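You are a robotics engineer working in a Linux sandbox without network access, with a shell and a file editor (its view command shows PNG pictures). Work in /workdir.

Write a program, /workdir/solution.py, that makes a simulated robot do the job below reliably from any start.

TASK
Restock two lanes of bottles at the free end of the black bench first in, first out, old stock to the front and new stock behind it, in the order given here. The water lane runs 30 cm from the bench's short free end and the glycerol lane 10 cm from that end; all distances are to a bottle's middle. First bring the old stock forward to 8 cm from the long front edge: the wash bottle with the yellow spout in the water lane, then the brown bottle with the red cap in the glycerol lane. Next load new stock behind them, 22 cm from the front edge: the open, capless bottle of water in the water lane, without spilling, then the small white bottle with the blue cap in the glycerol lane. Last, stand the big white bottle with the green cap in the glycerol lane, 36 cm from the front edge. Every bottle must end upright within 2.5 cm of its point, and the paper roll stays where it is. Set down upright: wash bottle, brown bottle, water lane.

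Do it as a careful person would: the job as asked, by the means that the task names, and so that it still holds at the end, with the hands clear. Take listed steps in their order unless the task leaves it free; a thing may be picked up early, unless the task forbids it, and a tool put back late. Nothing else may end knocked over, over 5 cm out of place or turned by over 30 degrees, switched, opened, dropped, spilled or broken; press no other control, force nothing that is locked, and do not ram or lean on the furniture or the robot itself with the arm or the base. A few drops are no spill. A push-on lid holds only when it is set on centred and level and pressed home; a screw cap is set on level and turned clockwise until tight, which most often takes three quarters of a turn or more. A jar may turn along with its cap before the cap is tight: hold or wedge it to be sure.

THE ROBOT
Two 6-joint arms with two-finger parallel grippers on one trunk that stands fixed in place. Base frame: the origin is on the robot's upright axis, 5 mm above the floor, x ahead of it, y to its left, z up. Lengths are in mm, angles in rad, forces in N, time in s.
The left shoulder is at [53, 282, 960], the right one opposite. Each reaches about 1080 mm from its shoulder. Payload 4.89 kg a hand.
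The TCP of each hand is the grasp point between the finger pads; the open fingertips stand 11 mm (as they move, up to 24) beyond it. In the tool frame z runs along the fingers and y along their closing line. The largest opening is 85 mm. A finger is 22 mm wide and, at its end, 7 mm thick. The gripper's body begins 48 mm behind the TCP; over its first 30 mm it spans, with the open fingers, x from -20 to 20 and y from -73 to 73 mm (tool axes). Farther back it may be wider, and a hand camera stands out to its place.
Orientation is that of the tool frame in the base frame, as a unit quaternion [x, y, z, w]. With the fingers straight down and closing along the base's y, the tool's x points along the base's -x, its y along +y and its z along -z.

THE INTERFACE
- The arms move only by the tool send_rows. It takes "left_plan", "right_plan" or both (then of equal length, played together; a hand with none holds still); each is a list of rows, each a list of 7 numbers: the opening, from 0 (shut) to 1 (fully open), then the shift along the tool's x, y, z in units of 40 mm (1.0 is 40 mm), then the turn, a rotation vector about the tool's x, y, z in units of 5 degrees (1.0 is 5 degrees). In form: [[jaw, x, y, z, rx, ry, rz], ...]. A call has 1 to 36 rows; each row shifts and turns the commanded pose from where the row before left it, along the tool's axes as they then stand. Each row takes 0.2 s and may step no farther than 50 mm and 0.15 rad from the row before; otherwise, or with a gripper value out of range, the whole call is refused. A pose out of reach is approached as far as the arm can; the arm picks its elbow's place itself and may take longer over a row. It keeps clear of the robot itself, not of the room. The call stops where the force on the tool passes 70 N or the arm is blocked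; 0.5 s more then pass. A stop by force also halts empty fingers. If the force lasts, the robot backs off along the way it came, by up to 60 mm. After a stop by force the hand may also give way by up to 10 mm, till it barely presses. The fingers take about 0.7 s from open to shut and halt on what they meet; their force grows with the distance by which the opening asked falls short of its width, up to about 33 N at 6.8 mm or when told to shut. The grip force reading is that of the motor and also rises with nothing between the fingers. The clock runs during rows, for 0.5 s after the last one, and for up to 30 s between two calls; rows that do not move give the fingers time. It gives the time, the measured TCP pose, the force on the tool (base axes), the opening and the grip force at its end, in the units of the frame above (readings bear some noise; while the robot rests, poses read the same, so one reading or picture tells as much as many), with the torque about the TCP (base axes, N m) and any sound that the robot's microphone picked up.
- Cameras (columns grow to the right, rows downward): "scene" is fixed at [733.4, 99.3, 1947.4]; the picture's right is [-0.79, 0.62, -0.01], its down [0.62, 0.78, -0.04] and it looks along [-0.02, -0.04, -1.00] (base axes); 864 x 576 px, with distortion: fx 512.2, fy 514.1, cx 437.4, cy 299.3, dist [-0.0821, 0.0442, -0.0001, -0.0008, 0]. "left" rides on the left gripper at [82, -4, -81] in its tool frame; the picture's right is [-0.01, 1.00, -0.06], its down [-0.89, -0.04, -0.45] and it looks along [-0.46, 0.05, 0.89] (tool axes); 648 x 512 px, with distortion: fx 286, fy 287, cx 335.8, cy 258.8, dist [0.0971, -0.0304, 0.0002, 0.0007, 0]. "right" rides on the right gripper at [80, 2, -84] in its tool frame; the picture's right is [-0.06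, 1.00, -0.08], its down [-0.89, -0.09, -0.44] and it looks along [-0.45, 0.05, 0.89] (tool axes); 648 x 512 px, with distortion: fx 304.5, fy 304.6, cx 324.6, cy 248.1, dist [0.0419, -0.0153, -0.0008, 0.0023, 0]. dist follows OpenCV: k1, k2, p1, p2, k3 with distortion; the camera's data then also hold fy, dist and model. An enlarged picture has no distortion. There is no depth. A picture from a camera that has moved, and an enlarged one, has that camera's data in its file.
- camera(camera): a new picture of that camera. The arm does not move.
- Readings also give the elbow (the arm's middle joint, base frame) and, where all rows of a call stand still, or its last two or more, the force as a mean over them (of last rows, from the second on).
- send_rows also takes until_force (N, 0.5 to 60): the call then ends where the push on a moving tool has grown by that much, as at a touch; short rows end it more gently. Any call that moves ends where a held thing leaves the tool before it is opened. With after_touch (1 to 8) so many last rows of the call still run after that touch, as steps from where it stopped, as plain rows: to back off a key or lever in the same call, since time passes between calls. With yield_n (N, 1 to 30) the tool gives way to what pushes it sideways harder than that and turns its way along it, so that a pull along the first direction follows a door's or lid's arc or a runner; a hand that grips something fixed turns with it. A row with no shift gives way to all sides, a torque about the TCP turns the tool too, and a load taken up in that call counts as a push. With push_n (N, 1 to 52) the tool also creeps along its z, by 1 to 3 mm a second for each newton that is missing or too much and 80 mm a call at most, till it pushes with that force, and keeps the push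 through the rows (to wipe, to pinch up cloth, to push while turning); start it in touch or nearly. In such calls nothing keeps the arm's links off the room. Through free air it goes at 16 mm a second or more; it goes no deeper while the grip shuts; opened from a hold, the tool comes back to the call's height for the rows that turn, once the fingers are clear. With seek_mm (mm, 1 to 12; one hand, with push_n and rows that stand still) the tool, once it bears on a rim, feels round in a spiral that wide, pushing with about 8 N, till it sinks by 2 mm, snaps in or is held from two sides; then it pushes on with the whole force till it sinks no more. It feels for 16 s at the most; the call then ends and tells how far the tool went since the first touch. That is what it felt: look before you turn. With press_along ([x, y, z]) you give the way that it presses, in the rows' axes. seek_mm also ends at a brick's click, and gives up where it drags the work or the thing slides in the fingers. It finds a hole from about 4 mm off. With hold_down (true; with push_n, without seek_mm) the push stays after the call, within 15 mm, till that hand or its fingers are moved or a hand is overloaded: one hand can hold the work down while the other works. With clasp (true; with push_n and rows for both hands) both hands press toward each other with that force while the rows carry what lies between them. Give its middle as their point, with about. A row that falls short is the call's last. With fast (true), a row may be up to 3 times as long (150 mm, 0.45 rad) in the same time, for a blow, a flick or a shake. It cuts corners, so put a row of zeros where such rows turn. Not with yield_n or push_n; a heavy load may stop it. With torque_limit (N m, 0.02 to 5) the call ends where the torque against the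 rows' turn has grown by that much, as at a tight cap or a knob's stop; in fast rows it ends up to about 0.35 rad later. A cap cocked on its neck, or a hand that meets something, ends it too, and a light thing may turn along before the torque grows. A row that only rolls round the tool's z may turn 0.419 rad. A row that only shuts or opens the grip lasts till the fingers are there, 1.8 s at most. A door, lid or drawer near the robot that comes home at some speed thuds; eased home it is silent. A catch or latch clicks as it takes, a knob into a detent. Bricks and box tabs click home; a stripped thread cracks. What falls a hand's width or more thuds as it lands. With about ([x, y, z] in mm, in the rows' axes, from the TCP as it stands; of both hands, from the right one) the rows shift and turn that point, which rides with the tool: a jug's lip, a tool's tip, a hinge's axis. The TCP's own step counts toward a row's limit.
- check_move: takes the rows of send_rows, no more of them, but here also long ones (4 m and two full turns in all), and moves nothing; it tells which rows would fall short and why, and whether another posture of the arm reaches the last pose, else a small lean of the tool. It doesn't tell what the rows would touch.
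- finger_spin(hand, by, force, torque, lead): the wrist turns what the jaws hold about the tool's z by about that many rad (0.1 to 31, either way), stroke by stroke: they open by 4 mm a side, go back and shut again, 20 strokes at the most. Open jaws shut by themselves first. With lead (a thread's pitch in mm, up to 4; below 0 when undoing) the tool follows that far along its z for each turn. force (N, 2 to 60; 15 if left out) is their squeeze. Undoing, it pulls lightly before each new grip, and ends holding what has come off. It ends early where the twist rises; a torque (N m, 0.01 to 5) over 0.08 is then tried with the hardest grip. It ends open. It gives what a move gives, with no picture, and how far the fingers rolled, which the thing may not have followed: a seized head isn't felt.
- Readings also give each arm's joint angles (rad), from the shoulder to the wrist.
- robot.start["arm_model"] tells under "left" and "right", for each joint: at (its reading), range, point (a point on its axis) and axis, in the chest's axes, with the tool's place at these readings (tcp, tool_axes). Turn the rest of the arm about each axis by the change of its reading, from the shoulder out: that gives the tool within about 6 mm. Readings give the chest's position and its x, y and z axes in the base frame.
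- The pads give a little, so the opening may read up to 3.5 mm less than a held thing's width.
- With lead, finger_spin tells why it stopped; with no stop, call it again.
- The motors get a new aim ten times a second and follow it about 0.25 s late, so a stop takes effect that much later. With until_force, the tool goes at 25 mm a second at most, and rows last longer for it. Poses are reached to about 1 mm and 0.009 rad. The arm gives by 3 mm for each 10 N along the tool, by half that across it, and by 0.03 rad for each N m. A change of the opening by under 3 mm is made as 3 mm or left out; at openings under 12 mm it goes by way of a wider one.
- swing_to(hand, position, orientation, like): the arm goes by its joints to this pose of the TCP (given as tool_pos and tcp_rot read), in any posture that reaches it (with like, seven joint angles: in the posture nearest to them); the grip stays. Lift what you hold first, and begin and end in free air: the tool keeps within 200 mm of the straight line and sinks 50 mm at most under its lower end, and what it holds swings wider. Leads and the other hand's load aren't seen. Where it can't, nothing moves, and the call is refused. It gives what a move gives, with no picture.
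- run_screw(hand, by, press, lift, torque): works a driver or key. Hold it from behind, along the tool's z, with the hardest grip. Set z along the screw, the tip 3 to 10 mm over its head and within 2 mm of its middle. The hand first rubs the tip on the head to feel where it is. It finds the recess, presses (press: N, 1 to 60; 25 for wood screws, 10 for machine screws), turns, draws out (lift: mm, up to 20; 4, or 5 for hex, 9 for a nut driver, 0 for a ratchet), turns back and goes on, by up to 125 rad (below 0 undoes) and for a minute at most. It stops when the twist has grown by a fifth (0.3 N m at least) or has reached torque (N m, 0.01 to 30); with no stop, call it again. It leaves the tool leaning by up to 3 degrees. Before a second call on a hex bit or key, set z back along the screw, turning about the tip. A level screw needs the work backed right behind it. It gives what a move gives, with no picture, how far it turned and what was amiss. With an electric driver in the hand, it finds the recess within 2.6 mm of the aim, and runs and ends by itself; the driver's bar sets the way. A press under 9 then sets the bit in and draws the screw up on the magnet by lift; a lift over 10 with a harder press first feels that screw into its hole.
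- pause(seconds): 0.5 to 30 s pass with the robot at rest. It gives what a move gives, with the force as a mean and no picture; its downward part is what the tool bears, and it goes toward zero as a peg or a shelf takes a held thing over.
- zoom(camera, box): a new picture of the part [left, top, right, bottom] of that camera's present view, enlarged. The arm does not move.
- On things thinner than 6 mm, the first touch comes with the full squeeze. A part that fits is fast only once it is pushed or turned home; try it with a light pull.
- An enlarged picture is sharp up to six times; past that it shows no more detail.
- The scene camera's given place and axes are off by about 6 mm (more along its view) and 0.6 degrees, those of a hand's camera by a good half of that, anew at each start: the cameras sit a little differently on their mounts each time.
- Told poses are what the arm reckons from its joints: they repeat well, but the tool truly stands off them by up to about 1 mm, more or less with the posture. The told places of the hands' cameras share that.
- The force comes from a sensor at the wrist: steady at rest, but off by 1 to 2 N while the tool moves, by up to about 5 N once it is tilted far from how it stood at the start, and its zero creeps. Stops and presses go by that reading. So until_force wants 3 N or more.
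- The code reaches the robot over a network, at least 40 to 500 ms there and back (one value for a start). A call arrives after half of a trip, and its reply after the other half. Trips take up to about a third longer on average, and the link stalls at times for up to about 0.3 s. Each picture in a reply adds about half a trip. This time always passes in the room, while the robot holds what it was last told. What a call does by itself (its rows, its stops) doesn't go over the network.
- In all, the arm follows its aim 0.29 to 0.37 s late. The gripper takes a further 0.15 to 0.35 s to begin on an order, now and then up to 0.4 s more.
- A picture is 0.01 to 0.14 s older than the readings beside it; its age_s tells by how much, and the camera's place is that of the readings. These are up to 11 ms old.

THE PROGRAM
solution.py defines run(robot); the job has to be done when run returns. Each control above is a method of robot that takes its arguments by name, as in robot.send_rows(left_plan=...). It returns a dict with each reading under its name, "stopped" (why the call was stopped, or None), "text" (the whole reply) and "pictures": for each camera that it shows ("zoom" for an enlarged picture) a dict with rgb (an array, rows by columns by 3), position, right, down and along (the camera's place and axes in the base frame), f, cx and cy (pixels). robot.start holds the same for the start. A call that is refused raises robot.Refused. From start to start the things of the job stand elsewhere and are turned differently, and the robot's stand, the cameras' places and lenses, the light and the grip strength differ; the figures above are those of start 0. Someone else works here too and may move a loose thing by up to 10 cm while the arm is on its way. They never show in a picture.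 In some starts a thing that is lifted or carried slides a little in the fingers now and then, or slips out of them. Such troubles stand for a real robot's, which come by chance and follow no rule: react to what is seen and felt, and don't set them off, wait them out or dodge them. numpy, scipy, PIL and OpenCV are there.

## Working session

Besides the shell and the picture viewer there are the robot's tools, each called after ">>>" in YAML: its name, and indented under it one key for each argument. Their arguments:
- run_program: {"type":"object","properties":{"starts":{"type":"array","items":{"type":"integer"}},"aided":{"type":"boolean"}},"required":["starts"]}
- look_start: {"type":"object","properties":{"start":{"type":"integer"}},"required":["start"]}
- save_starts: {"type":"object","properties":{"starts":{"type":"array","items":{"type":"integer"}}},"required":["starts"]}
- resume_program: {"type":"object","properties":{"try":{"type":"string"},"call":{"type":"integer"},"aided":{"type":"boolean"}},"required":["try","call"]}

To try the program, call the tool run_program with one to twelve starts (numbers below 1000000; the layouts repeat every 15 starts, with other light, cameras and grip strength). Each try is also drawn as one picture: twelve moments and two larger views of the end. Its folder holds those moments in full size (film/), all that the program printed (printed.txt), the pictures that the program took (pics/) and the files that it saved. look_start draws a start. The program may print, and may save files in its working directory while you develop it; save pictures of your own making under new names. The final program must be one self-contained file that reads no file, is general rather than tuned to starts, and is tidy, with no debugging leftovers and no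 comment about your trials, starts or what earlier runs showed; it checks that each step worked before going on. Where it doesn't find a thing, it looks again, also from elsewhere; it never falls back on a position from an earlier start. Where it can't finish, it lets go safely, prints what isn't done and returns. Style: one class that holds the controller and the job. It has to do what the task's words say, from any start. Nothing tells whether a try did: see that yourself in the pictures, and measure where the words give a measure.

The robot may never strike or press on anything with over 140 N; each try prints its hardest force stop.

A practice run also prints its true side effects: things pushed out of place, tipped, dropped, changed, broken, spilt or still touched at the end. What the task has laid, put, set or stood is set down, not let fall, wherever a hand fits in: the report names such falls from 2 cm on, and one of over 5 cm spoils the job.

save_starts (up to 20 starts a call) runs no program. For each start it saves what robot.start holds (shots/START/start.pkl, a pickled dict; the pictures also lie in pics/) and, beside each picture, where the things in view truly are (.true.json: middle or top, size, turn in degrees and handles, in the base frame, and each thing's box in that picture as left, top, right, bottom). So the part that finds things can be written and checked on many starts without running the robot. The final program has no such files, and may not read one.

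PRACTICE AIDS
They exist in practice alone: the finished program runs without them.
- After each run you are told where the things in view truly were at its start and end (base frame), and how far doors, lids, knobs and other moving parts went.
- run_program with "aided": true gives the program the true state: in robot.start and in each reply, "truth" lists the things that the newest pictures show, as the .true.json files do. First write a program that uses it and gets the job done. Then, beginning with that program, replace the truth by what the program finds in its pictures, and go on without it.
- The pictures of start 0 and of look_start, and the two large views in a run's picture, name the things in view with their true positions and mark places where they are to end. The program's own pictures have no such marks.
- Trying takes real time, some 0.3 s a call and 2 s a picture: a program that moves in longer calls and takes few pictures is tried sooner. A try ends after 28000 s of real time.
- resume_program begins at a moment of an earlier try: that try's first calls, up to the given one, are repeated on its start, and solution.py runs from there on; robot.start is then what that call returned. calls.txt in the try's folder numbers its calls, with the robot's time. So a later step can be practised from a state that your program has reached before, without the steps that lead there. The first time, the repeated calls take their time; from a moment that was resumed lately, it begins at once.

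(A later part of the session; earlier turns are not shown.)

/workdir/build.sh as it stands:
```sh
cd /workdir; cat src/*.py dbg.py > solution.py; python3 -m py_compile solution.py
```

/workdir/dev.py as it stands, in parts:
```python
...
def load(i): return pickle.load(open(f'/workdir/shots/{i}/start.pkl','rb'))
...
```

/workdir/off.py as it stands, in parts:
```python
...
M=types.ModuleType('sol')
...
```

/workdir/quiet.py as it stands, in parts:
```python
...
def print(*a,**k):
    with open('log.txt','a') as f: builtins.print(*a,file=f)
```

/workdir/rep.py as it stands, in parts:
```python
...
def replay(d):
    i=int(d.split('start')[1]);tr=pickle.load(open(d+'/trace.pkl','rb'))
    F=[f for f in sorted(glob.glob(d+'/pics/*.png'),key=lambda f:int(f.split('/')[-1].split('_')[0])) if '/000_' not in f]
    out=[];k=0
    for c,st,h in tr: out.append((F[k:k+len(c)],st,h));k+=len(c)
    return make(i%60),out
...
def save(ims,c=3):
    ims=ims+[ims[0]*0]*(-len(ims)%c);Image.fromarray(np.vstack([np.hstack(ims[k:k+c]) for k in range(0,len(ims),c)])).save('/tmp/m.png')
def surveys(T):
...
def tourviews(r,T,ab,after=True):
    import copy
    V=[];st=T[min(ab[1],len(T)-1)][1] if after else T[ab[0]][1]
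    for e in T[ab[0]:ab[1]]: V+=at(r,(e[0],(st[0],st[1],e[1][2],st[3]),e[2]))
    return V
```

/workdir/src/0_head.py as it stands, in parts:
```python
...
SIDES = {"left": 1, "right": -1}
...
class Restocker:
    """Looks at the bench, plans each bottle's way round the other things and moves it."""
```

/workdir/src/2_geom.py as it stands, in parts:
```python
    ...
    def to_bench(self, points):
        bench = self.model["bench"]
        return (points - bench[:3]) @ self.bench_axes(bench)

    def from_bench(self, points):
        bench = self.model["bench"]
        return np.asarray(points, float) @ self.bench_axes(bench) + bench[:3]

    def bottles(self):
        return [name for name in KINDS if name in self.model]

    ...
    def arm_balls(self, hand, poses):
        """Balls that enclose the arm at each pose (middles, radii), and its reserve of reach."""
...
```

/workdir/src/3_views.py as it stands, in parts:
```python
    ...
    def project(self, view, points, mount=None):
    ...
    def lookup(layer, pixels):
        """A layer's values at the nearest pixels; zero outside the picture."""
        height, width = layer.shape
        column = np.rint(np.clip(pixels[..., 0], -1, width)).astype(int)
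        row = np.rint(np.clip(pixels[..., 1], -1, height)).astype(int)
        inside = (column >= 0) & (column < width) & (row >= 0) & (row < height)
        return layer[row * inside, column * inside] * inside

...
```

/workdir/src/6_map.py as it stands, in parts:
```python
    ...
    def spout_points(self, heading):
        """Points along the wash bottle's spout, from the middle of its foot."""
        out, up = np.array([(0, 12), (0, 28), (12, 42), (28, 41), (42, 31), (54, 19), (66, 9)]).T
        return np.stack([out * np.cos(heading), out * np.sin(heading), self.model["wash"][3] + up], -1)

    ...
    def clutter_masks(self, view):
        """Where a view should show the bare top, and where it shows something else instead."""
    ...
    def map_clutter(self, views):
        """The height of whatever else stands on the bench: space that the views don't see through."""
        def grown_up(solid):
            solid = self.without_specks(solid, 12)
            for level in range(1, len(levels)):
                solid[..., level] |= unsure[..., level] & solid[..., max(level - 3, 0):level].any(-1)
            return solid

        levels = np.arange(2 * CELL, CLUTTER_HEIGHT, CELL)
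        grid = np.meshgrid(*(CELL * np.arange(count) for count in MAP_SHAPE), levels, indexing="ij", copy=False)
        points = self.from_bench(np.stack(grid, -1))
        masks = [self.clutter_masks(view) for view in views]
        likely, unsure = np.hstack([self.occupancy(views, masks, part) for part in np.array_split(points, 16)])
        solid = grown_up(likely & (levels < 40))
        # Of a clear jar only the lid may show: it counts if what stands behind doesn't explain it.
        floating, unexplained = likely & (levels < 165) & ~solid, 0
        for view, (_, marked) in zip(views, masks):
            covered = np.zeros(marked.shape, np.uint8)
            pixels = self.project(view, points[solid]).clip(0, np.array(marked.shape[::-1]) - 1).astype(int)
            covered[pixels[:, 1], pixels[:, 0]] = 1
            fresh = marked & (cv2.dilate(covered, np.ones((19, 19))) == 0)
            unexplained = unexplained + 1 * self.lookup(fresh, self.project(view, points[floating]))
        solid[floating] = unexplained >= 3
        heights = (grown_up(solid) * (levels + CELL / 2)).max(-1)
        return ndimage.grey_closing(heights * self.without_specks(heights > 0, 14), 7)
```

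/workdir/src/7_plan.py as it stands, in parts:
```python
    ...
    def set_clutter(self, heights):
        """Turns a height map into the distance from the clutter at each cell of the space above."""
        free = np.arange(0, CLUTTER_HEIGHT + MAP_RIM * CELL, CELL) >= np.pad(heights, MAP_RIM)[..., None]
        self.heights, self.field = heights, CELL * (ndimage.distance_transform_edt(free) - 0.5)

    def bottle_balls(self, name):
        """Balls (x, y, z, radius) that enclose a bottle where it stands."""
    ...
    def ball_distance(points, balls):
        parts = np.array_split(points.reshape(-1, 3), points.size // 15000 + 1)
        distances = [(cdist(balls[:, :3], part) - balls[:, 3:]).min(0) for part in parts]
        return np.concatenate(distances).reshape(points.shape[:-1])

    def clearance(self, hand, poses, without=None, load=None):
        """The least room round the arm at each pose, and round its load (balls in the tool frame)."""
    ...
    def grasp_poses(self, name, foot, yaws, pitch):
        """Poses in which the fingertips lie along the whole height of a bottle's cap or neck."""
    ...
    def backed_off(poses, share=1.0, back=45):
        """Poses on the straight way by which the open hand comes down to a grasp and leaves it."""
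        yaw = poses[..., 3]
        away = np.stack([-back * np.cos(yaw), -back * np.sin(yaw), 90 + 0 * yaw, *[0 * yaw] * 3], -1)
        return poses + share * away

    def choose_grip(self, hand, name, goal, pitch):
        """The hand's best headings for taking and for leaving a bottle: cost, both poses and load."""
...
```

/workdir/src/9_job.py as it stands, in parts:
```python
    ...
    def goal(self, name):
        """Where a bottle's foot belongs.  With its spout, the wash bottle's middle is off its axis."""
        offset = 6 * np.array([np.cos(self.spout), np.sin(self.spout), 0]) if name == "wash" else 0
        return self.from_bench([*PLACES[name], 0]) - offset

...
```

```bash
cd /workdir && cat src/8_move.py src/9_job.py; cat dbg.py; cat t15.py; cat t17.py
```

```text
    # ------------------------------------------------------------------ moving

    def take_reading(self, reading, hand, poses):
        """Keeps a call's readings, and the hand's pose, which lies near one of `poses`."""
        self.reading = reading
        axes = Rotation.from_quat(reading[hand + "_tcp_rot"]).as_matrix().T
        nearest = (self.tool_axes(poses) * axes).sum((1, 2))[::-1].argmax()
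        self.pose[hand] = self.measured_pose(hand, poses[::-1][nearest])

    def is_at(self, hand, pose):
        """Whether the hand is at a pose, allowing for how the arm gives under a load."""
        slack = 1 + np.linalg.norm(self.reading[hand + "_wrist_force"]) / 12
        return (np.linalg.norm((self.pose[hand] - pose)[:3]) < 6 * slack
                and np.linalg.norm(self.tool_axes(self.pose[hand]) - self.tool_axes(pose)) < 0.06 * slack)

    def follow(self, hand, path, step, **options):
        """Drives the hand along a path in rows of up to `step` mm; True if it got to the end."""
        path = np.vstack([self.pose[hand], path])
        moves = np.diff(path, axis=0)
        run = np.maximum(np.linalg.norm(moves[:, :3], axis=1), 330 * np.abs(moves[:, 3:]).sum(1))
        run = np.r_[0, np.cumsum(run + 1e-9)]
        time = np.linspace(0, 1, int(1.3 * run[-1] / step) + 2)[1:]
        eased = run[-1] * (time - 0.3 * np.sin(2 * np.pi * time) / (2 * np.pi))
        poses = np.stack([np.interp(eased, run, part) for part in path.T], -1)
        for part in np.array_split(poses, (len(poses) + 35) // 36):
            part = np.vstack([self.pose[hand], part])
            axes = self.tool_axes(part)
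            axes[0] = Rotation.from_quat(self.reading[hand + "_tcp_rot"]).as_matrix().T
            shifts = np.einsum("kij,kj->ki", axes[:-1], np.diff(part[:, :3], axis=0)) / 40
            turns = Rotation.from_matrix(axes[:-1] @ axes[1:].transpose(0, 2, 1)).as_rotvec() / np.radians(5)
            rows = np.c_[np.full(len(shifts), self.jaw[hand]), shifts, turns].tolist()
            self.take_reading(self.robot.send_rows(**{hand + "_plan": rows}, **options), hand, part)
            if self.reading["stopped"] or not self.is_at(hand, part[-1]):
                return False
        return True

    def travel(self, hand, pose):
        """Takes the empty hand to a pose by a clear path; False if it doesn't get there."""
        if self.is_at(hand, pose):
            return True
        path, _, room = self.route(hand, self.pose[hand], pose)
        return room > 0 and self.follow(hand, path, 40)

    def set_jaw(self, hand, opening):
        self.jaw[hand] = opening
        reading = self.robot.send_rows(**{hand + "_plan": [[opening, 0, 0, 0, 0, 0, 0]] * 2})
        self.take_reading(reading, hand, self.pose[hand][None])

    def borne(self, hand):
        """The downward force on the resting hand."""
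        self.take_reading(self.robot.pause(seconds=0.5), hand, self.pose[hand][None])
        return -self.reading[hand + "_wrist_force"][2]

    def withdraw(self, hand, name=None):
        """Lifts the open hand up and back, off the named bottle."""
        ends = np.array([self.backed_off(self.pose[hand], back=back) for back in (45, 20, 0, 70)])
        rooms = self.clearance(hand, np.linspace(self.pose[hand], ends, 8)[1:], name).min(0)
        self.follow(hand, ends[np.minimum(rooms, 5).argmax()], 14)

    def rest(self):
        """Brings both hands to their places above and beside the work."""
        for _ in range(4):
            stuck = [hand for hand in SIDES if not self.travel(hand, REST[hand])]
            if not stuck:
                return
            for hand in stuck:
                if self.pose[hand][2] < REST[hand][2] - 60:
                    self.withdraw(hand)
        raise RuntimeError("a hand can't get back to its resting place")

    # ------------------------------------------------------------------ looking

    def look(self, *cameras):
        self.robot.pause(seconds=0.5)
        return [self.make_view(camera, self.robot.camera(camera=camera)["pictures"][camera]) for camera in cameras]

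    def viewpoints(self):
        """Poses above all clutter from which the hand cameras see the work from many sides."""
        u, v = np.meshgrid(np.arange(-50, 700, 50), np.arange(-50, 550, 50))
        spots = np.c_[u.ravel(), v.ravel(), np.full(u.size, CLUTTER_HEIGHT + 55)]
        spots = self.from_bench(spots + np.r_[self.rng.uniform(-25, 25, 2), 0])
        middle = self.from_bench([330, 330, 0])
        chosen = {hand: [] for hand in SIDES}
        for roll, pitch, count, width in ((0, 1.25, 10, 400), (2.75, 0.8, 6, 700)):
            poses, hands = [], []
            for hand, side in SIDES.items():
                out = (spots - ARM_BASE * [1, side, 1]) @ [1, 1j, 0]
                toward = (middle - spots) @ [1, 1j, 0] + 150 * out / np.abs(out)
                yaws = np.angle(out) + np.clip(np.angle(toward / out), -0.7, 0.7)
                offered = np.c_[spots, yaws, np.tile([pitch, -side * roll], (len(spots), 1))]
                poses += list(offered[self.clearance(hand, offered) > 20])
                hands += [hand] * (len(poses) - len(hands))
            if not poses:
                continue
            eyes = (np.array(poses)[:, :3] + [82, 0, -82] @ self.tool_axes(np.array(poses)) - middle)[:, :2]
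            merit = np.exp(-(eyes ** 2).sum(1) / width ** 2)
            picks = [merit.argmax()]
            while len(picks) < count:
                picks.append((merit * cdist(eyes, eyes[picks]).min(1)).argmax())
            for pick in picks:
                chosen[hands[pick]].append(poses[pick])
        return chosen

    def tour(self):
        """Takes pictures of the bench from all the viewpoints."""
        self.set_clutter(np.full(MAP_SHAPE, CLUTTER_HEIGHT))
        views = []
        for hand, poses in self.viewpoints().items():
            while poses:
                ways = np.linalg.norm((poses - self.pose[hand]) * [1, 1, 1, 200, 200, 300], axis=1)
                if self.travel(hand, poses.pop(ways.argmin())):
                    views += self.look(hand)
            self.rest()
        return views + self.look(*CAMERAS)

    def find_bottles(self, views):
        for name in KINDS:
            self.model.pop(name, None)
        # The capped bottles come first: they help to calibrate the cameras for the clear one.
        for names in ([name for name in KINDS if KINDS[name]["hue"]], KINDS):
            for name in names:
                if name not in self.model:
                    self.find_bottle(views, name)
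            if "wash" in self.model:
                self.find_spout(views)
            if set(self.bottles()) - set(self.sizes):
                self.calibrate(views)

    def survey(self):
        """Finds the bottles and maps all else on the bench, from new viewpoints if anything is amiss."""
        self.rest()
        for _ in range(2):
            views = self.tour()
            if not self.sizes:
                self.fit_bench(views)
            self.find_bottles(views)
            heights, views = self.map_clutter(views), views[-len(CAMERAS):]
            self.set_clutter(heights)
            self.surveyed = self.scene_record(views[0])
            if len(self.bottles()) == len(KINDS) and self.as_expected(views):
                return

    def scene_record(self, scene):
        return self.bare_top(scene), cv2.GaussianBlur(np.log(scene["colour"].mean(-1) + 15), (0, 0), 1.0)

    def clutter_moved(self, scene):
        """Whether, apart from the bottles, edges on the bench have come or gone since the survey."""
        (open_then, then), (open_now, now) = self.surveyed, self.scene_record(scene)
        change, *edges = (np.hypot(*np.gradient(shade)) for shade in (now - then, now, then))
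        shown = ndimage.binary_erosion(open_then & open_now, iterations=4)
        noise = max(0.045, 3.5 * np.median(np.r_[0, change[shown]]))
        # The arm's shadow only alters the strength of edges that are in both pictures.
        in_both = np.minimum(*(ndimage.grey_dilation(edge, 3) for edge in edges))
        changed = shown & (change > np.maximum(noise, 1.5 * in_both))
        return self.without_specks(changed, 15).sum() > 250 * (1 + self.doubts)

    def as_expected(self, views, target=None):
        """Whether everything stands where it is thought to, as far as the views show it.

        The first view is the scene camera's.  The place of the bottle `target` may be corrected a little.
        """
        # If surveys keep finding a bottle that these views miss, something hides it from here.
        for name in [target] if target and self.doubts > 2 else self.bottles():
            if sum(len(self.outline(view, name)[0]) for view in views) < 30:
                continue
            before, old_support = self.model[name], self.support(views, name)
            new_support = self.fit_bottle(views, name, before, (10, 7, 5, 4))
            if np.linalg.norm((self.model[name] - before)[:2]) > 8:
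                new_support = 0.0
            if name != target or new_support < old_support + 0.1:
                self.model[name] = before
            if max(old_support, new_support) < self.least_support():
                return False
        return not self.clutter_moved(views[0])

    # ------------------------------------------------------------------ handling a bottle

    def holds(self, hand, name):
        return abs(self.reading[hand + "_finger_gap"] - 2 * self.sizes[name][2]) < 6

    def lift(self, hand, name, pose, empty):
        """Lifts the gripped bottle to the pose; returns its weight, or None if it doesn't hang freely."""
        # A heavy bottle bends the arm down, which a second go makes up for.
        for _ in range(2):
            if self.pose[hand][2] < pose[2] - 2 and not (self.follow(hand, pose, 5) and self.holds(hand, name)):
                return None
        weight = self.borne(hand) - empty
        if weight < 0.25 or not self.holds(hand, name):
            return None
        if weight < 1.5:
            # It is either very light, or has slid down onto the bench and weighs more higher up.
            self.follow(hand, pose + LIFT / 4, 3)
            if self.borne(hand) - empty > weight + 1.2 or not self.holds(hand, name):
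                return None
        return weight

    def carry(self, hand, name, path, least_load):
        """Carries the bottle along the path for as long as it hangs freely and meets nothing."""
        length = np.linalg.norm(np.diff(path * POSE_SCALE, axis=0), axis=1).sum()
        for stretch in np.array_split(path, int(length / 50) + 1):
            if not (self.follow(hand, stretch, 7, until_force=4) and self.borne(hand) > least_load
                    and self.holds(hand, name)):
                break
        # Halted above other things, it goes back to where the bottle can be set down.
        reached = np.linalg.norm((path - self.pose[hand]) * POSE_SCALE, axis=1).argmin()
        low = np.flatnonzero(path[:reached + 1, 2] < path[0, 2] + 35)[-1]
        if low < reached and self.holds(hand, name):
            self.follow(hand, path[low:reached][::-1], 7)

    def set_down(self, hand, name, level, empty):
        """Lowers the bottle till it touches the bench, twice if that is above the level it was taken at."""
        for _ in range(2):
            if self.pose[hand][2] > level + 1.5 and self.borne(hand) > empty - 2 and self.holds(hand, name):
                self.follow(hand, np.r_[self.pose[hand][:2], level - 7, self.pose[hand][3:]], 3, until_force=5)

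    def shift_bottle(self, hand, name, path):
        """Grips the bottle between the fingers, carries it, sets it down and lets go."""
        empty = self.borne(hand)
        self.set_jaw(hand, 0.0)
        taken, gripped = self.pose[hand], self.holds(hand, name)
        offset = self.tool_axes(taken) @ (self.foot(name) - taken[:3]) * [1, 0, 1]
        try:
            weight = self.lift(hand, name, path[0], empty) if gripped else None
            if weight is not None:
                self.carry(hand, name, path, empty + min(0.5 * weight, weight - 2))
        finally:
            self.set_down(hand, name, taken[2], empty)
            self.model[name][:2] = (self.pose[hand][:3] + offset @ self.tool_axes(self.pose[hand]))[:2]
            if name == "wash":
                self.spout += self.pose[hand][3] - taken[3]
            self.set_jaw(hand, 1.0)

    def move_bottle(self, plan):
        """Carries out a plan; False if things turn out not to stand as they were seen."""
        name, hand, grasp, path = plan["name"], plan["hand"], plan["grasp"], plan["path"]
        planned = self.foot(name)
        if not (self.travel(hand, self.backed_off(grasp)) and self.as_expected(self.look(*CAMERAS), name)):
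            return False
        # It looks again before the fingers pass the bottle's top, and before they shut.
        for shares in ([[0.75], [0.45]], [[0.3], [0.0]]):
            correction = np.r_[self.foot(name) - planned, 0, 0, 0]
            way = self.backed_off(grasp + correction, np.array(shares))
            if not (self.follow(hand, way, 7, until_force=5) and self.as_expected(self.look(*CAMERAS), name)):
                self.withdraw(hand, name)
                return False
        self.shift_bottle(hand, name, path + np.linspace(correction, 0, len(path)))
        self.withdraw(hand, name)
        close_up = self.look(hand)
        self.rest()
        views = self.look(*CAMERAS) + close_up
        return self.fit_bottle(views, name, self.foot(name)) > self.least_support() and self.as_expected(views)

    # ------------------------------------------------------------------ the job

    def goal(self, name):
        """Where a bottle's foot belongs.  With its spout, the wash bottle's middle is off its axis."""
        offset = 6 * np.array([np.cos(self.spout), np.sin(self.spout), 0]) if name == "wash" else 0
        return self.from_bench([*PLACES[name], 0]) - offset

    def in_place(self, name):
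        return name in self.model and np.linalg.norm(self.foot(name) - self.goal(name)) < 11

    def locate_bench(self):
        """Raises the hands and finds the bench's corner roughly, with a second look if it is unclear."""
        views = [self.make_view(camera, picture) for camera, picture in self.robot.start["pictures"].items()]
        for hand, pose in self.pose.items():
            self.follow(hand, np.r_[pose[:2], REST[hand][2], pose[3:]], 30)
        if self.find_bench(views) < 0.16:
            for hand in SIDES:
                self.follow(hand, REST[hand], 30)
            if self.find_bench(views + self.look(*CAMERAS)) < 0.1:
                raise RuntimeError("the bench can't be seen")
        self.set_clutter(np.full(MAP_SHAPE, CLUTTER_HEIGHT))

    def take_steps(self):
        """Always works on the first bottle in the order that isn't seen to stand in its place."""
        goes, blocked, previous = dict.fromkeys(PLACES, 0), 0, None
        while not all(map(self.in_place, PLACES)):
            name = next(name for name in PLACES if not self.in_place(name))
            if goes[name] == 12 or blocked == 4:
                trouble = "moved to its place" if name in self.model else "found standing upright"
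                raise RuntimeError(f"the {KINDS[name]['label']} can't be {trouble}")
            if name != previous:
                self.doubts, previous = 0, name
            goes[name] += 1
            plan = name in self.model and self.plan_step(name)
            blocked = 0 if plan else blocked + 1
            if not (plan and self.move_bottle(plan)):
                self.doubts += 1
                self.survey()

    def restock(self):
        try:
            self.locate_bench()
            self.survey()
            self.take_steps()
        except (RuntimeError, self.robot.Refused) as trouble:
            undone = [KINDS[name]["label"] for name in PLACES if not self.in_place(name)]
            print(f"Stopped: {trouble}. Not in place: {', '.join(undone) or 'none'}.")
            if self.field is not None:
                with suppress(RuntimeError, self.robot.Refused):
                    self.rest()
        else:
            print("All five bottles stand in their places.")


def run(robot):
    Restocker(robot).restock()


def _note(self, *a):
    with open('log.txt', 'a') as f: print(f"[{self.reading['clock']:.0f}]", *a, file=f)
Restocker.note = _note
np.set_printoptions(suppress=True, precision=2, linewidth=200, legacy='1.25')
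def _wrap(name):
    def deco(fn):
        old = getattr(Restocker, name)
        setattr(Restocker, name, lambda self, *a, **k: fn(self, lambda: old(self, *a, **k), *a, **k))
    return deco
@_wrap('look')
def _(self, go, *c):
    import copy
    self.trace = getattr(self, 'trace', []) + [(c, copy.deepcopy((self.model, self.sizes, self.pose, self.spout)), self.heights)]
    return go()
@_wrap('restock')
def _(self, go):
    import pickle, resource
    try: go()
    finally:
        pickle.dump(self.trace, open('trace.pkl', 'wb'))
        print('goals', *[self.from_bench([*p, 0])[:2].round().astype(int) for n, p in PLACES.items()], resource.getrusage(0).ru_maxrss // 1024, 'MB', 'surveys', self.nsurv, 'grips', self.ngrip)
Restocker.nsurv = Restocker.ngrip = 0
@_wrap('follow')
def _(self, go, hand, path, step, **k):
    ok = go()
    if step == 3 and k: self.note('down', round(self.pose[hand][2] - np.atleast_2d(path)[-1][2] - 7, 1))
    elif not ok: self.note('STOP', hand, str(self.reading['stopped'])[:70], (self.pose[hand] - np.atleast_2d(path)[-1]).round(2), self.reading[hand + '_wrist_force'], self.reading[hand + '_finger_gap'])
    return ok
@_wrap('travel')
def _(self, go, hand, pose):
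    ok = go()
    if not ok: self.note('NO TRAVEL', hand, pose)
    return ok
@_wrap('route')
def _(self, go, hand, start, end, name=None, load=None):
    r = go()
    if load is None and r[2] < 8: self.note('tight travel', hand, round(r[2]))
    self.rooms = {**getattr(self, 'rooms', {}), r[0].tobytes()[:4000]: r[2]} if load is not None else getattr(self, 'rooms', {})
    return r
@_wrap('find_bottles')
def _(self, go, views):
    go(); self.nsurv += 1
    self.note("survey", round(self.support(views, "bench"), 2), *[f"{n} {self.to_bench(self.foot(n))[:2].round()} {self.support(views, n):.2f}" for n in self.bottles()])
@_wrap('fit_bottle')
def _(self, go, views, name, start, *a):
    old = self.support(views, name) if a else 0
    r = go()
    if a: self.note('   check', name, round(old, 2), round(r, 2), round(np.linalg.norm(self.model[name][:2] - start[:2]), 1), [len(self.outline(v, name)[0]) for v in views])
    else: self.note('cand' if len(views) > 5 else 'refit', name, self.to_bench(self.foot(name)).round(), round(r, 2), round(np.linalg.norm(self.model[name][:2] - start[:2]), 1))
    return r
@_wrap('clutter_moved')
def _(self, go, scene):
    r = go()
    if r: self.note('CLUTTER MOVED')
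    return r
@_wrap('as_expected')
def _(self, go, *a):
    r = go()
    if not r: self.note('NOT AS EXPECTED')
    return r
@_wrap('lift')
def _(self, go, hand, name, pose, empty):
    r = go(); self.ngrip += 1
    self.note('weight' if r is not None else 'NO LIFT', r and round(r, 1), self.reading[hand + '_finger_gap'], self.reading[hand + '_wrist_force'], empty)
    return r
@_wrap('borne')
def _(self, go, hand):
    r = go()
    self.note('  carry', self.reading[hand + "_finger_gap"], self.reading[hand + "_wrist_force"], self.reading[hand + "_torque"], self.pose[hand])
    return r
@_wrap('carry')
def _(self, go, hand, name, path, least):
    go()
    if np.linalg.norm((self.pose[hand] - path[-1])[:2]) > 8: self.note('ABORT', self.reading[hand + "_finger_gap"], self.reading[hand + "_wrist_force"], round(least, 1))
@_wrap('plan_room')
def _(self, go, name, goal):
    r = go(); self.note('ROOM', name, r and r['name']); return r
@_wrap('move_bottle')
def _(self, go, plan):
    self.note("PLAN", plan['name'], plan['hand'], plan['grasp'].round(2), round(plan["cost"], 2), round(self.rooms.get(plan['path'].tobytes()[:4000], -1)), np.ptp(plan["path"][:, 2]).round())
    r = go()
    self.note("placed", plan['name'], r, self.to_bench(self.foot(plan['name'])).round(1))
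    return r
from rep import *
import copy
ims=[]
for d in sys.argv[1:]:
    r,T=replay(d);e=T[surveys(T)[0][1]]
    r.model,r.sizes,r.pose,r.spout=copy.deepcopy(e[1]);r.pose=copy.deepcopy(M.REST);r.set_clutter(e[2])
    im=cv2.resize(cv2.applyColorMap((r.heights*255/300).astype(np.uint8),cv2.COLORMAP_TURBO)[...,::-1].copy(),None,fx=4,fy=4,interpolation=0);s=4/7
    px=lambda p:tuple((r.to_bench(np.r_[p[:2],0])[1::-1]*s+2).astype(int).tolist())
    for n in r.bottles(): cv2.circle(im,px(r.model[n]),int(r.model[n][2]*s),(255,255,255),1)
    old=r.route
    def route(hand,a,b,name,load):
        P,c,room=old(hand,a,b,name,load);L=P[:,2]-P[0,2];print('  ',hand,round(a[4],2),'cost',round(c,2),'room',round(room),'lift',round(L.max()))
        for q,l in zip(P[::3],L[::3]): cv2.circle(im,px(q),1,(255,255,255) if l<35 else (255,0,255),-1)
        return P,c,room
    r.route=route;print(d);p=r.plan_move('wash',r.goal('wash'));print('  ->',round(p['cost'],2),np.ptp(p['path'][:,2]).round())
    ims.append(im[:500])
save(ims,4)
from rep import *
import copy
for d in sys.argv[1:]:
    r,T=replay(d);e=T[surveys(T)[0][1]];t0=time.time()
    r.model,r.sizes,r.pose,r.spout=copy.deepcopy(e[1]);r.pose=copy.deepcopy(M.REST);r.set_clutter(e[2]);name='wash';goal=r.goal(name);st=r.model[name]
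    print(d)
    for step in ((0,-50),(0,-70),(40,-70),(-40,-70),(60,-50),(80,-80),(30,-130),(80,-130)):
        spot=r.from_bench(r.to_bench(r.foot(name))+[*step,0])
        G=sorted([(round(r.choose_grip(h,name,spot,np.radians(p))[0],2),h[0],p) for h in M.SIDES for p in (20,27,35,43,52)])[:3]
        f=r.plan_move(name,spot);r.model[name]=np.r_[spot[:2],st[2:]];s=r.plan_move(name,goal);r.model[name]=st
        S=lambda p:p and f"{p['hand'][0]}{np.degrees(p['grasp'][4]):.0f} c{p['cost']:.2f} h{np.ptp(p['path'][:,2]):.0f}"
        print('  ',step,*[f"{h}{p}:{c}" for c,h,p in G],'|',S(f),'|',S(s),flush=True)
```

```bash
cd /workdir && sh build.sh && ls runs | tail -30 | tr '\n' ' ' && cat > t18.py <<'EOF'
from rep import *
import copy
ims=[]
for d in sys.argv[1:]:
    r,T=replay(d);e=T[surveys(T)[0][1]]
    r.model,r.sizes,r.pose,r.spout=copy.deepcopy(e[1]);r.pose=copy.deepcopy(M.REST);r.set_clutter(e[2]);name='wash';goal=r.goal(name)
    print(d,{n:r.to_bench(r.foot(n))[:2].round().tolist() for n in r.bottles()},'spout',np.degrees(r.spout).round())
    im=cv2.resize(cv2.applyColorMap((r.heights*255/300).astype(np.uint8),cv2.COLORMAP_TURBO)[...,::-1].copy(),None,fx=4,fy=4,interpolation=0);s=4/7
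    px=lambda p:tuple((r.to_bench(np.r_[p[:2],0])[1::-1]*s+2).astype(int).tolist())
    for n in r.bottles(): cv2.circle(im,px(r.model[n]),int(r.model[n][2]*s),(255,255,255),1)
    cv2.line(im,px(r.foot('wash')),px(r.foot('wash')+r.spout_points(r.spout)[-1]),(255,255,0),1)
    ims.append(im[:500])
    turns=np.radians(np.arange(-80,81,2))
    for hand in M.SIDES:
        for p in (20,27,35,39,43,47,52,57,62,72,80):
            foot=r.foot(name);off=foot-M.ARM_BASE*[1,M.SIDES[hand],1]
            g=r.grasp_poses(name,foot,np.arctan2(off[1],off[0])+turns,np.radians(p))
            ways=np.array([r.backed_off(g,sh) for sh in np.linspace(0,1,7)])
            m,rad,res=r.arm_balls(hand,ways)
            own=(r.ball_distance(m,r.bottle_balls(name))-rad).min((0,2))
            cl=r.clearance(hand,ways,name).min(0)
            room=np.minimum(cl,3*own+6);k=room.argmax()
            if room[k]>-12:
                b={n:round(float((r.ball_distance(m[:,k],r.bottle_balls(n))-rad).min())) for n in r.bottles() if n!=name}
                print('  ',hand,p,'turn',np.degrees(turns[k]).round(),'clear',cl[k].round(1),'own',own[k].round(1),'reserve',res[:,k].min().round(1),b,'cost',round(r.choose_grip(hand,name,goal,np.radians(p))[0],2))
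save(ims,4)
EOF
python3 t18.py runs/021_start333 runs/021_start318 2>&1 | tail -40
```

```text
017_start94507 018_start147014 018_start201 018_start202 018_start203 018_start204 018_start205 018_start206 018_start207 018_start208 018_start210 018_start212 018_start213 019_start301 019_start303 019_start304 019_start305 019_start308 019_start309 019_start318 019_start324 020_start318 021_start2007 021_start318 021_start324 021_start333 021_start338 021_start339 021_start354 021_start52509 runs/021_start333 {'wash': [517.0, 379.0], 'brown': [99.0, 435.0], 'small': [243.0, 399.0], 'big': [381.0, 437.0], 'water': [463.0, 260.0]} spout 27.0
   left 27 turn 46.0 clear -11.3 own 12.6 reserve 9.4 {'brown': 202, 'small': 112, 'big': -11, 'water': 1} cost 12.16
   right 27 turn -2.0 clear -11.2 own 12.6 reserve 173.9 {'brown': 30, 'small': 3, 'big': -11, 'water': 1} cost 12.75
   right 35 turn 12.0 clear -4.2 own 12.7 reserve 142.4 {'brown': 18, 'small': 30, 'big': -3, 'water': 16} cost 3.19
   right 39 turn 12.0 clear -4.7 own 12.7 reserve 124.5 {'brown': 34, 'small': 46, 'big': -2, 'water': 18} cost 3.58
   right 43 turn 12.0 clear -5.2 own 12.7 reserve 103.4 {'brown': 50, 'small': 62, 'big': -1, 'water': 21} cost 4.0
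   right 47 turn 14.0 clear -4.9 own 12.7 reserve 77.2 {'brown': 60, 'small': 79, 'big': -5, 'water': 25} cost 4.47
   right 52 turn 14.0 clear -5.0 own 12.7 reserve 43.9 {'brown': 73, 'small': 99, 'big': -4, 'water': 29} cost 5.14
   right 57 turn 14.0 clear -5.7 own 12.7 reserve 7.4 {'brown': 76, 'small': 117, 'big': -1, 'water': 32} cost 4.46
runs/021_start318 {'wash': [516.0, 378.0], 'brown': [99.0, 434.0], 'small': [242.0, 398.0], 'big': [380.0, 436.0], 'water': [462.0, 260.0]} spout 27.0
   left 20 turn 32.0 clear -4.1 own 12.6 reserve 78.8 {'brown': 234, 'small': 138, 'big': -2, 'water': -4} cost 3.12
   left 27 turn -36.0 clear 0.0 own -2.2 reserve 55.1 {'brown': 330, 'small': 198, 'big': 54, 'water': 0} cost 1.18
   left 35 turn -28.0 clear 10.5 own 3.4 reserve 85.8 {'brown': 326, 'small': 194, 'big': 47, 'water': 11} cost 0.3
   left 39 turn -28.0 clear 15.4 own 2.4 reserve 69.4 {'brown': 326, 'small': 194, 'big': 46, 'water': 15} cost 0.22
   left 43 turn -26.0 clear 15.6 own 2.8 reserve 55.2 {'brown': 325, 'small': 194, 'big': 44, 'water': 16} cost 0.26
   left 47 turn -24.0 clear 14.0 own 3.2 reserve 37.4 {'brown': 324, 'small': 193, 'big': 42, 'water': 14} cost 0.2
   left 52 turn -22.0 clear 11.5 own 3.5 reserve 9.6 {'brown': 323, 'small': 193, 'big': 41, 'water': 12} cost 0.42
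   right 20 turn -20.0 clear -10.6 own 12.6 reserve 150.6 {'brown': 78, 'small': -11, 'big': 2, 'water': -8} cost 10.64
   right 27 turn -16.0 clear -1.9 own 12.7 reserve 153.4 {'brown': 75, 'small': -2, 'big': -1, 'water': 2} cost 1.76
   right 35 turn -18.0 clear 3.4 own 12.8 reserve 125.0 {'brown': 89, 'small': 29, 'big': 3, 'water': 3} cost 0.83
   right 39 turn -18.0 clear 5.3 own 12.8 reserve 108.6 {'brown': 94, 'small': 45, 'big': 5, 'water': 8} cost 0.65
   right 43 turn -20.0 clear 7.7 own 12.8 reserve 84.7 {'brown': 103, 'small': 63, 'big': 9, 'water': 8} cost 0.41
   right 47 turn -18.0 clear 9.6 own 12.9 reserve 66.9 {'brown': 105, 'small': 78, 'big': 10, 'water': 14} cost 0.33
   right 52 turn 6.0 clear 13.0 own 12.8 reserve 51.8 {'brown': 80, 'small': 98, 'big': 13, 'water': 27} cost 0.23
   right 57 turn 4.0 clear 18.0 own 12.8 reserve 15.4 {'brown': 88, 'small': 114, 'big': 18, 'water': 32} cost 0.11
```

View /tmp/m.png

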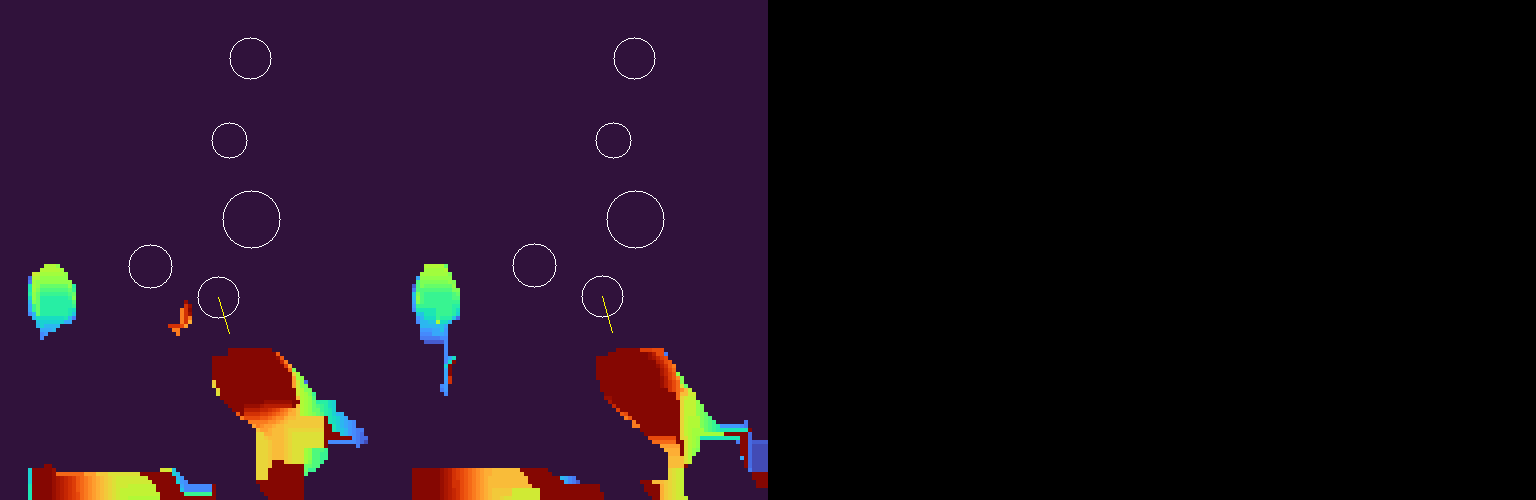

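```bash
cd /workdir && ls runs/021_start333 runs/021_start333/pics | head -60 | tr '\n' ' '; cat rep.py
```

```text
runs/021_start333: calls.txt film film.png log.txt pics printed.txt solution.py trace.pkl  runs/021_start333/pics: 000_left.json 000_left.png 000_right.json 000_right.png 000_scene.json 000_scene.png 009_left.json 009_left.png 012_left.json 012_left.png 016_left.json 016_left.png 020_left.json 020_left.png 023_left.json 023_left.png 027_left.json 027_left.png 031_left.json 031_left.png 038_right.json 038_right.png 042_right.json 042_right.png 045_right.json 045_right.png 049_right.json 049_right.png 053_right.json 053_right.png 056_right.json 056_right.png 060_right.json 060_right.png 064_right.json 064_right.png 070_right.json 070_right.png 076_scene.json 076_scene.png 077_left.json 077_left.png 078_right.json 078_right.png 082_scene.json 082_scene.png 083_left.json 083_left.png 084_right.json from off import *
def replay(d):
    i=int(d.split('start')[1]);tr=pickle.load(open(d+'/trace.pkl','rb'))
    F=[f for f in sorted(glob.glob(d+'/pics/*.png'),key=lambda f:int(f.split('/')[-1].split('_')[0])) if '/000_' not in f]
    out=[];k=0
    for c,st,h in tr: out.append((F[k:k+len(c)],st,h));k+=len(c)
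    return make(i%60),out
def at(r,e):
    import copy
    r.model,r.sizes,r.pose,r.spout=copy.deepcopy(e[1]);r.heights=e[2];r.model.setdefault('oval',np.zeros(1))
    return [r.make_view(p['camera'],p) for p in map(pic,e[0])]
def over(r,v,names=None,size=(648,512)):
    im=(255*(v['colour'].clip(0,255)/255)**.75).astype(np.uint8);im[~v['open'],0]=120
    for k in names or r.bottles():
        m=r.match_edges(v,k,4)
        if m:
            for p,f,s,sc in zip(m['pixels'],m['found'],m['shift'],m['scale']): cv2.circle(im,tuple(np.rint(p).astype(int).tolist()),2,(0,255,0) if f and abs(s)<max(1.2,1.8*sc) else (255,0,255),-1)
    cv2.putText(im,v['file'].split('start')[1],(3,15),0,.5,(255,255,0))
    return cv2.resize(im,size,interpolation=cv2.INTER_AREA)
def save(ims,c=3):
    ims=ims+[ims[0]*0]*(-len(ims)%c);Image.fromarray(np.vstack([np.hstack(ims[k:k+c]) for k in range(0,len(ims),c)])).save('/tmp/m.png')
def surveys(T):
    "index ranges of the tours"
    out=[];k=0
    for j,e in enumerate(T):
        if 'scene' in e[0][0] and e[2] is not None and e[2].min()>299:
            a=j
            while a>0 and 'scene' not in T[a-1][0][0] and T[a-1][2].min()>299: a-=1
            out.append((a,j+1))
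    return out
def tourviews(r,T,ab,after=True):
    import copy
    V=[];st=T[min(ab[1],len(T)-1)][1] if after else T[ab[0]][1]
    for e in T[ab[0]:ab[1]]: V+=at(r,(e[0],(st[0],st[1],e[1][2],st[3]),e[2]))
    return V
```

```bash
cd /workdir && cat > t19.py <<'EOF'
from rep import *
d=sys.argv[1];uv=list(map(float,sys.argv[2:4]))
r,T=replay(d);V=tourviews(r,T,surveys(T)[0]);ims=[]
P=r.from_bench([[*uv,h] for h in (14,35,100,170,250)])
for v in V:
    c,m=r.clutter_masks(v);p=r.project(v,P)
    print(v['camera'],r.lookup(c.astype(int)+m,p))
    if not r.lookup(np.ones(c.shape),p)[0]: continue
    im=(255*(v['colour'].clip(0,255)/255)**.7).astype(np.uint8)
    for mask,col in ((c,(0,255,0)),(m,(255,0,0))):
        cv2.drawContours(im,cv2.findContours(mask.astype(np.uint8),cv2.RETR_LIST,cv2.CHAIN_APPROX_NONE)[0],-1,col,1)
    for q in p: cv2.circle(im,tuple(q.clip(-999,999).astype(int).tolist()),2,(255,0,255),-1)
    ims.append(cv2.resize(cv2.getRectSubPix(im,(200,200),tuple(map(float,p[1]))),(280,280)))
save(ims,5)
EOF
python3 t19.py runs/021_start333 555 322
```

```text
left [1 1 1 1 0]
left [0 0 1 2 2]
left [1 1 0 0 0]
left [1 1 0 0 0]
left [1 1 1 2 2]
left [1 0 0 0 0]
left [0 0 0 2 0]
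right [0 0 2 2 0]
right [0 0 1 1 0]
right [1 1 1 2 2]
right [1 1 1 2 1]
right [0 0 1 1 0]
right [0 0 0 1 1]
right [0 0 0 2 0]
right [0 0 0 2 2]
right [1 1 0 0 0]
scene [1 1 1 1 1]
left [0 0 0 0 0]
right [0 0 0 0 0]
```

View /tmp/m.png

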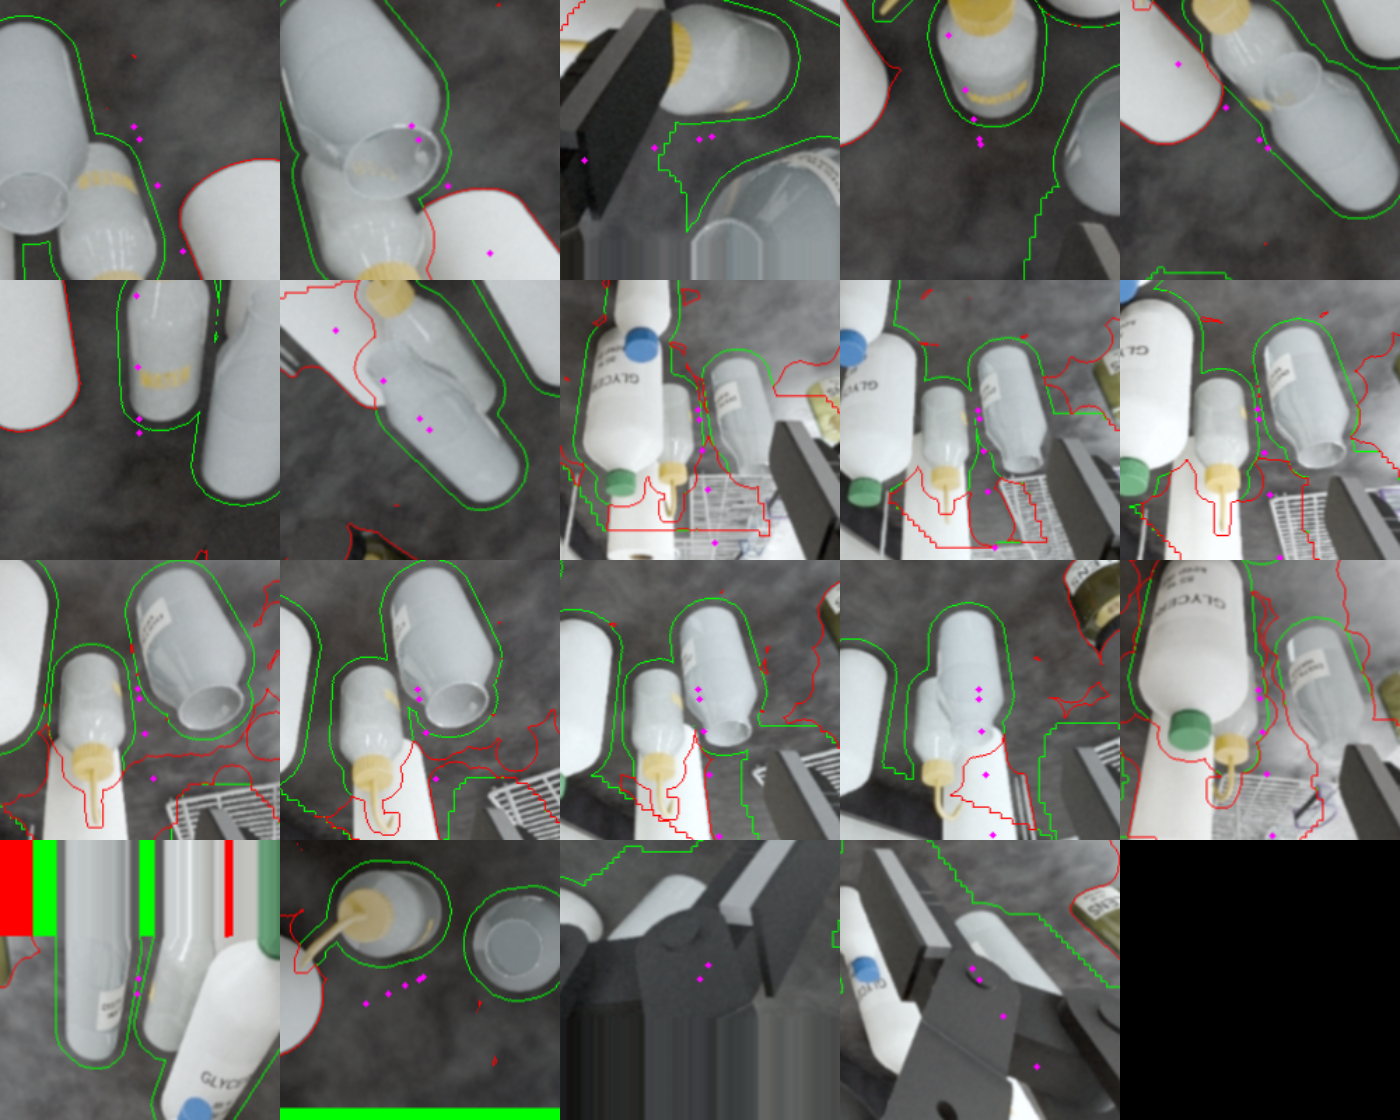

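```bash
cd /workdir && python3 - <<'EOF'
s=open('t20.py').read()
s=s.replace("src=textwrap.dedent(inspect.getsource(M.Restocker.map_clutter))","t=open('src/6_map.py').read();src=textwrap.dedent(t[t.index('    def map_clutter'):])").replace('Pool(3)','Pool(2)')
open('t20.py','w').write(s)
EOF
time OMP_NUM_THREADS=1 OPENBLAS_NUM_THREADS=1 python3 t20.py runs/014_* runs/015_* runs/017_* runs/018_* runs/019_* runs/021_* 2>&1 | tail -50
```

```text
Traceback (most recent call last):
  File "/workdir/t20.py", line 22, in <module>
    out=[(np.round(np.mean(np.nonzero(lab==k),1)*7).astype(int).tolist(),int((lab==k).sum()),int(m[0][lab==k].mean()),int(m[1][lab==k].mean())) for k in range(1,n+1) if (lab==k).sum()>8]
                                                                                                 ~~~~^^^^^^^^
IndexError: boolean index did not match indexed array along axis 0; size of axis is 143 but size of corresponding boolean axis is 110
real	1m50.580s
user	3m35.519s
sys	0m1.872s
```

```bash
cd /workdir && cat > t21.py <<'EOF'
from rep import *
from scipy import ndimage
R=pickle.load(open('/tmp/t20.pkl','rb'));ims=[]
for d,m,B in R:
    if m is None: print(d,B);continue
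    a,b=m[0][:120,:90],m[1][:120,:90]
    lab,n=ndimage.label(a-b>30)
    out=[(np.round(np.mean(np.nonzero(lab==k),1)*7).astype(int).tolist(),int((lab==k).sum()),int(a[lab==k].mean()),int(b[lab==k].mean())) for k in range(1,n+1) if (lab==k).sum()>12]
    if out:
        print(d,int(d.split('start')[1])%15,out)
        for h in (a,b):
            im=cv2.resize(cv2.applyColorMap((h*255/300).astype(np.uint8),cv2.COLORMAP_TURBO)[...,::-1].copy(),None,fx=2,fy=2,interpolation=0)
            for p,rad in B: cv2.circle(im,tuple((p[::-1]*2/7).astype(int).tolist()),int(rad*2/7),(255,255,255),1)
            cv2.putText(im,d.split('start')[1],(2,12),0,.4,(255,255,0));im[:,0]=255;ims.append(im)
save(ims[:48],8)
EOF
python3 t21.py
```

```text
runs/014_start76 1 [([542, 122], 52, 162, 0)]
runs/015_start1007 2 [([508, 168], 14, 96, 0), ([622, 393], 30, 243, 0)]
runs/019_start305 5 [([751, 268], 135, 199, 2)]
```

View /tmp/m.png

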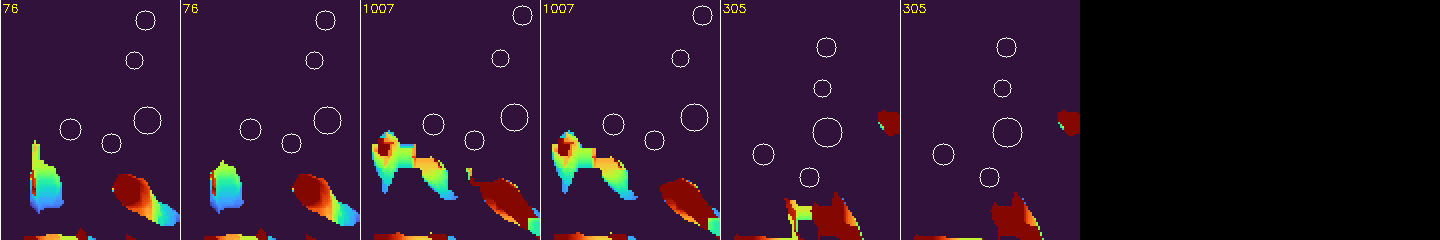

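```bash
cd /workdir && cat > t22.py <<'EOF'
from rep import *
import textwrap
R={d:m for d,m,B in pickle.load(open('/tmp/t20.pkl','rb'))}
d='runs/021_start333';a,b=R[d];print(a[72:86,40:50].max(),b[72:86,40:50].max())
t=open('src/6_map.py').read();src=textwrap.dedent(t[t.index('    def map_clutter'):])
src=src.replace("    solid[floating] = unexplained >= 3","    s0=solid.copy();solid[floating] = unexplained >= 3;return s0,solid,points,masks")
ns={};exec(src,M.__dict__,ns)
r,T=replay(d);V=tourviews(r,T,surveys(T)[0]);s0,s1,P,masks=ns['map_clutter'](r,V)
w=np.s_[72:86,40:50];print(s0[w].sum(),s1[w].sum());Q=P[w][s1[w]]
print(r.to_bench(Q).min(0),r.to_bench(Q).max(0))
for v,(c,m) in zip(V,masks): print(v['camera'],np.bincount(r.lookup(c.astype(int)+m,r.project(v,Q)),minlength=3))
Q=Q[Q[:,2]<Q[:,2].min()+1];print(r.to_bench(Q))
print([r.lookup(c.astype(int)+m,r.project(v,Q))[0] for v,(c,m) in zip(V,masks)])
EOF
python3 t22.py
```

```text
0.0 0.0
0 23
[525. 294. 126.] [581. 329. 161.]
left [9 7 7]
left [ 0  1 22]
left [23  0  0]
left [15  8  0]
left [ 4  0 19]
left [22  1  0]
left [ 2  0 21]
right [ 0  0 23]
right [ 5 18  0]
right [ 0  0 23]
right [ 0  0 23]
right [ 0  1 22]
right [ 4  4 15]
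right [ 1  0 22]
right [ 0  0 23]
right [23  0  0]
scene [ 0 23  0]
left [23  0  0]
right [23  0  0]
[[581. 308. 126.]]
[np.int64(2), np.int64(2), np.int64(0), np.int64(1), np.int64(2), np.int64(1), np.int64(2), np.int64(2), np.int64(0), np.int64(2), np.int64(2), np.int64(2), np.int64(0), np.int64(2), np.int64(2), np.int64(0), np.int64(1), np.int64(0), np.int64(0)]
```

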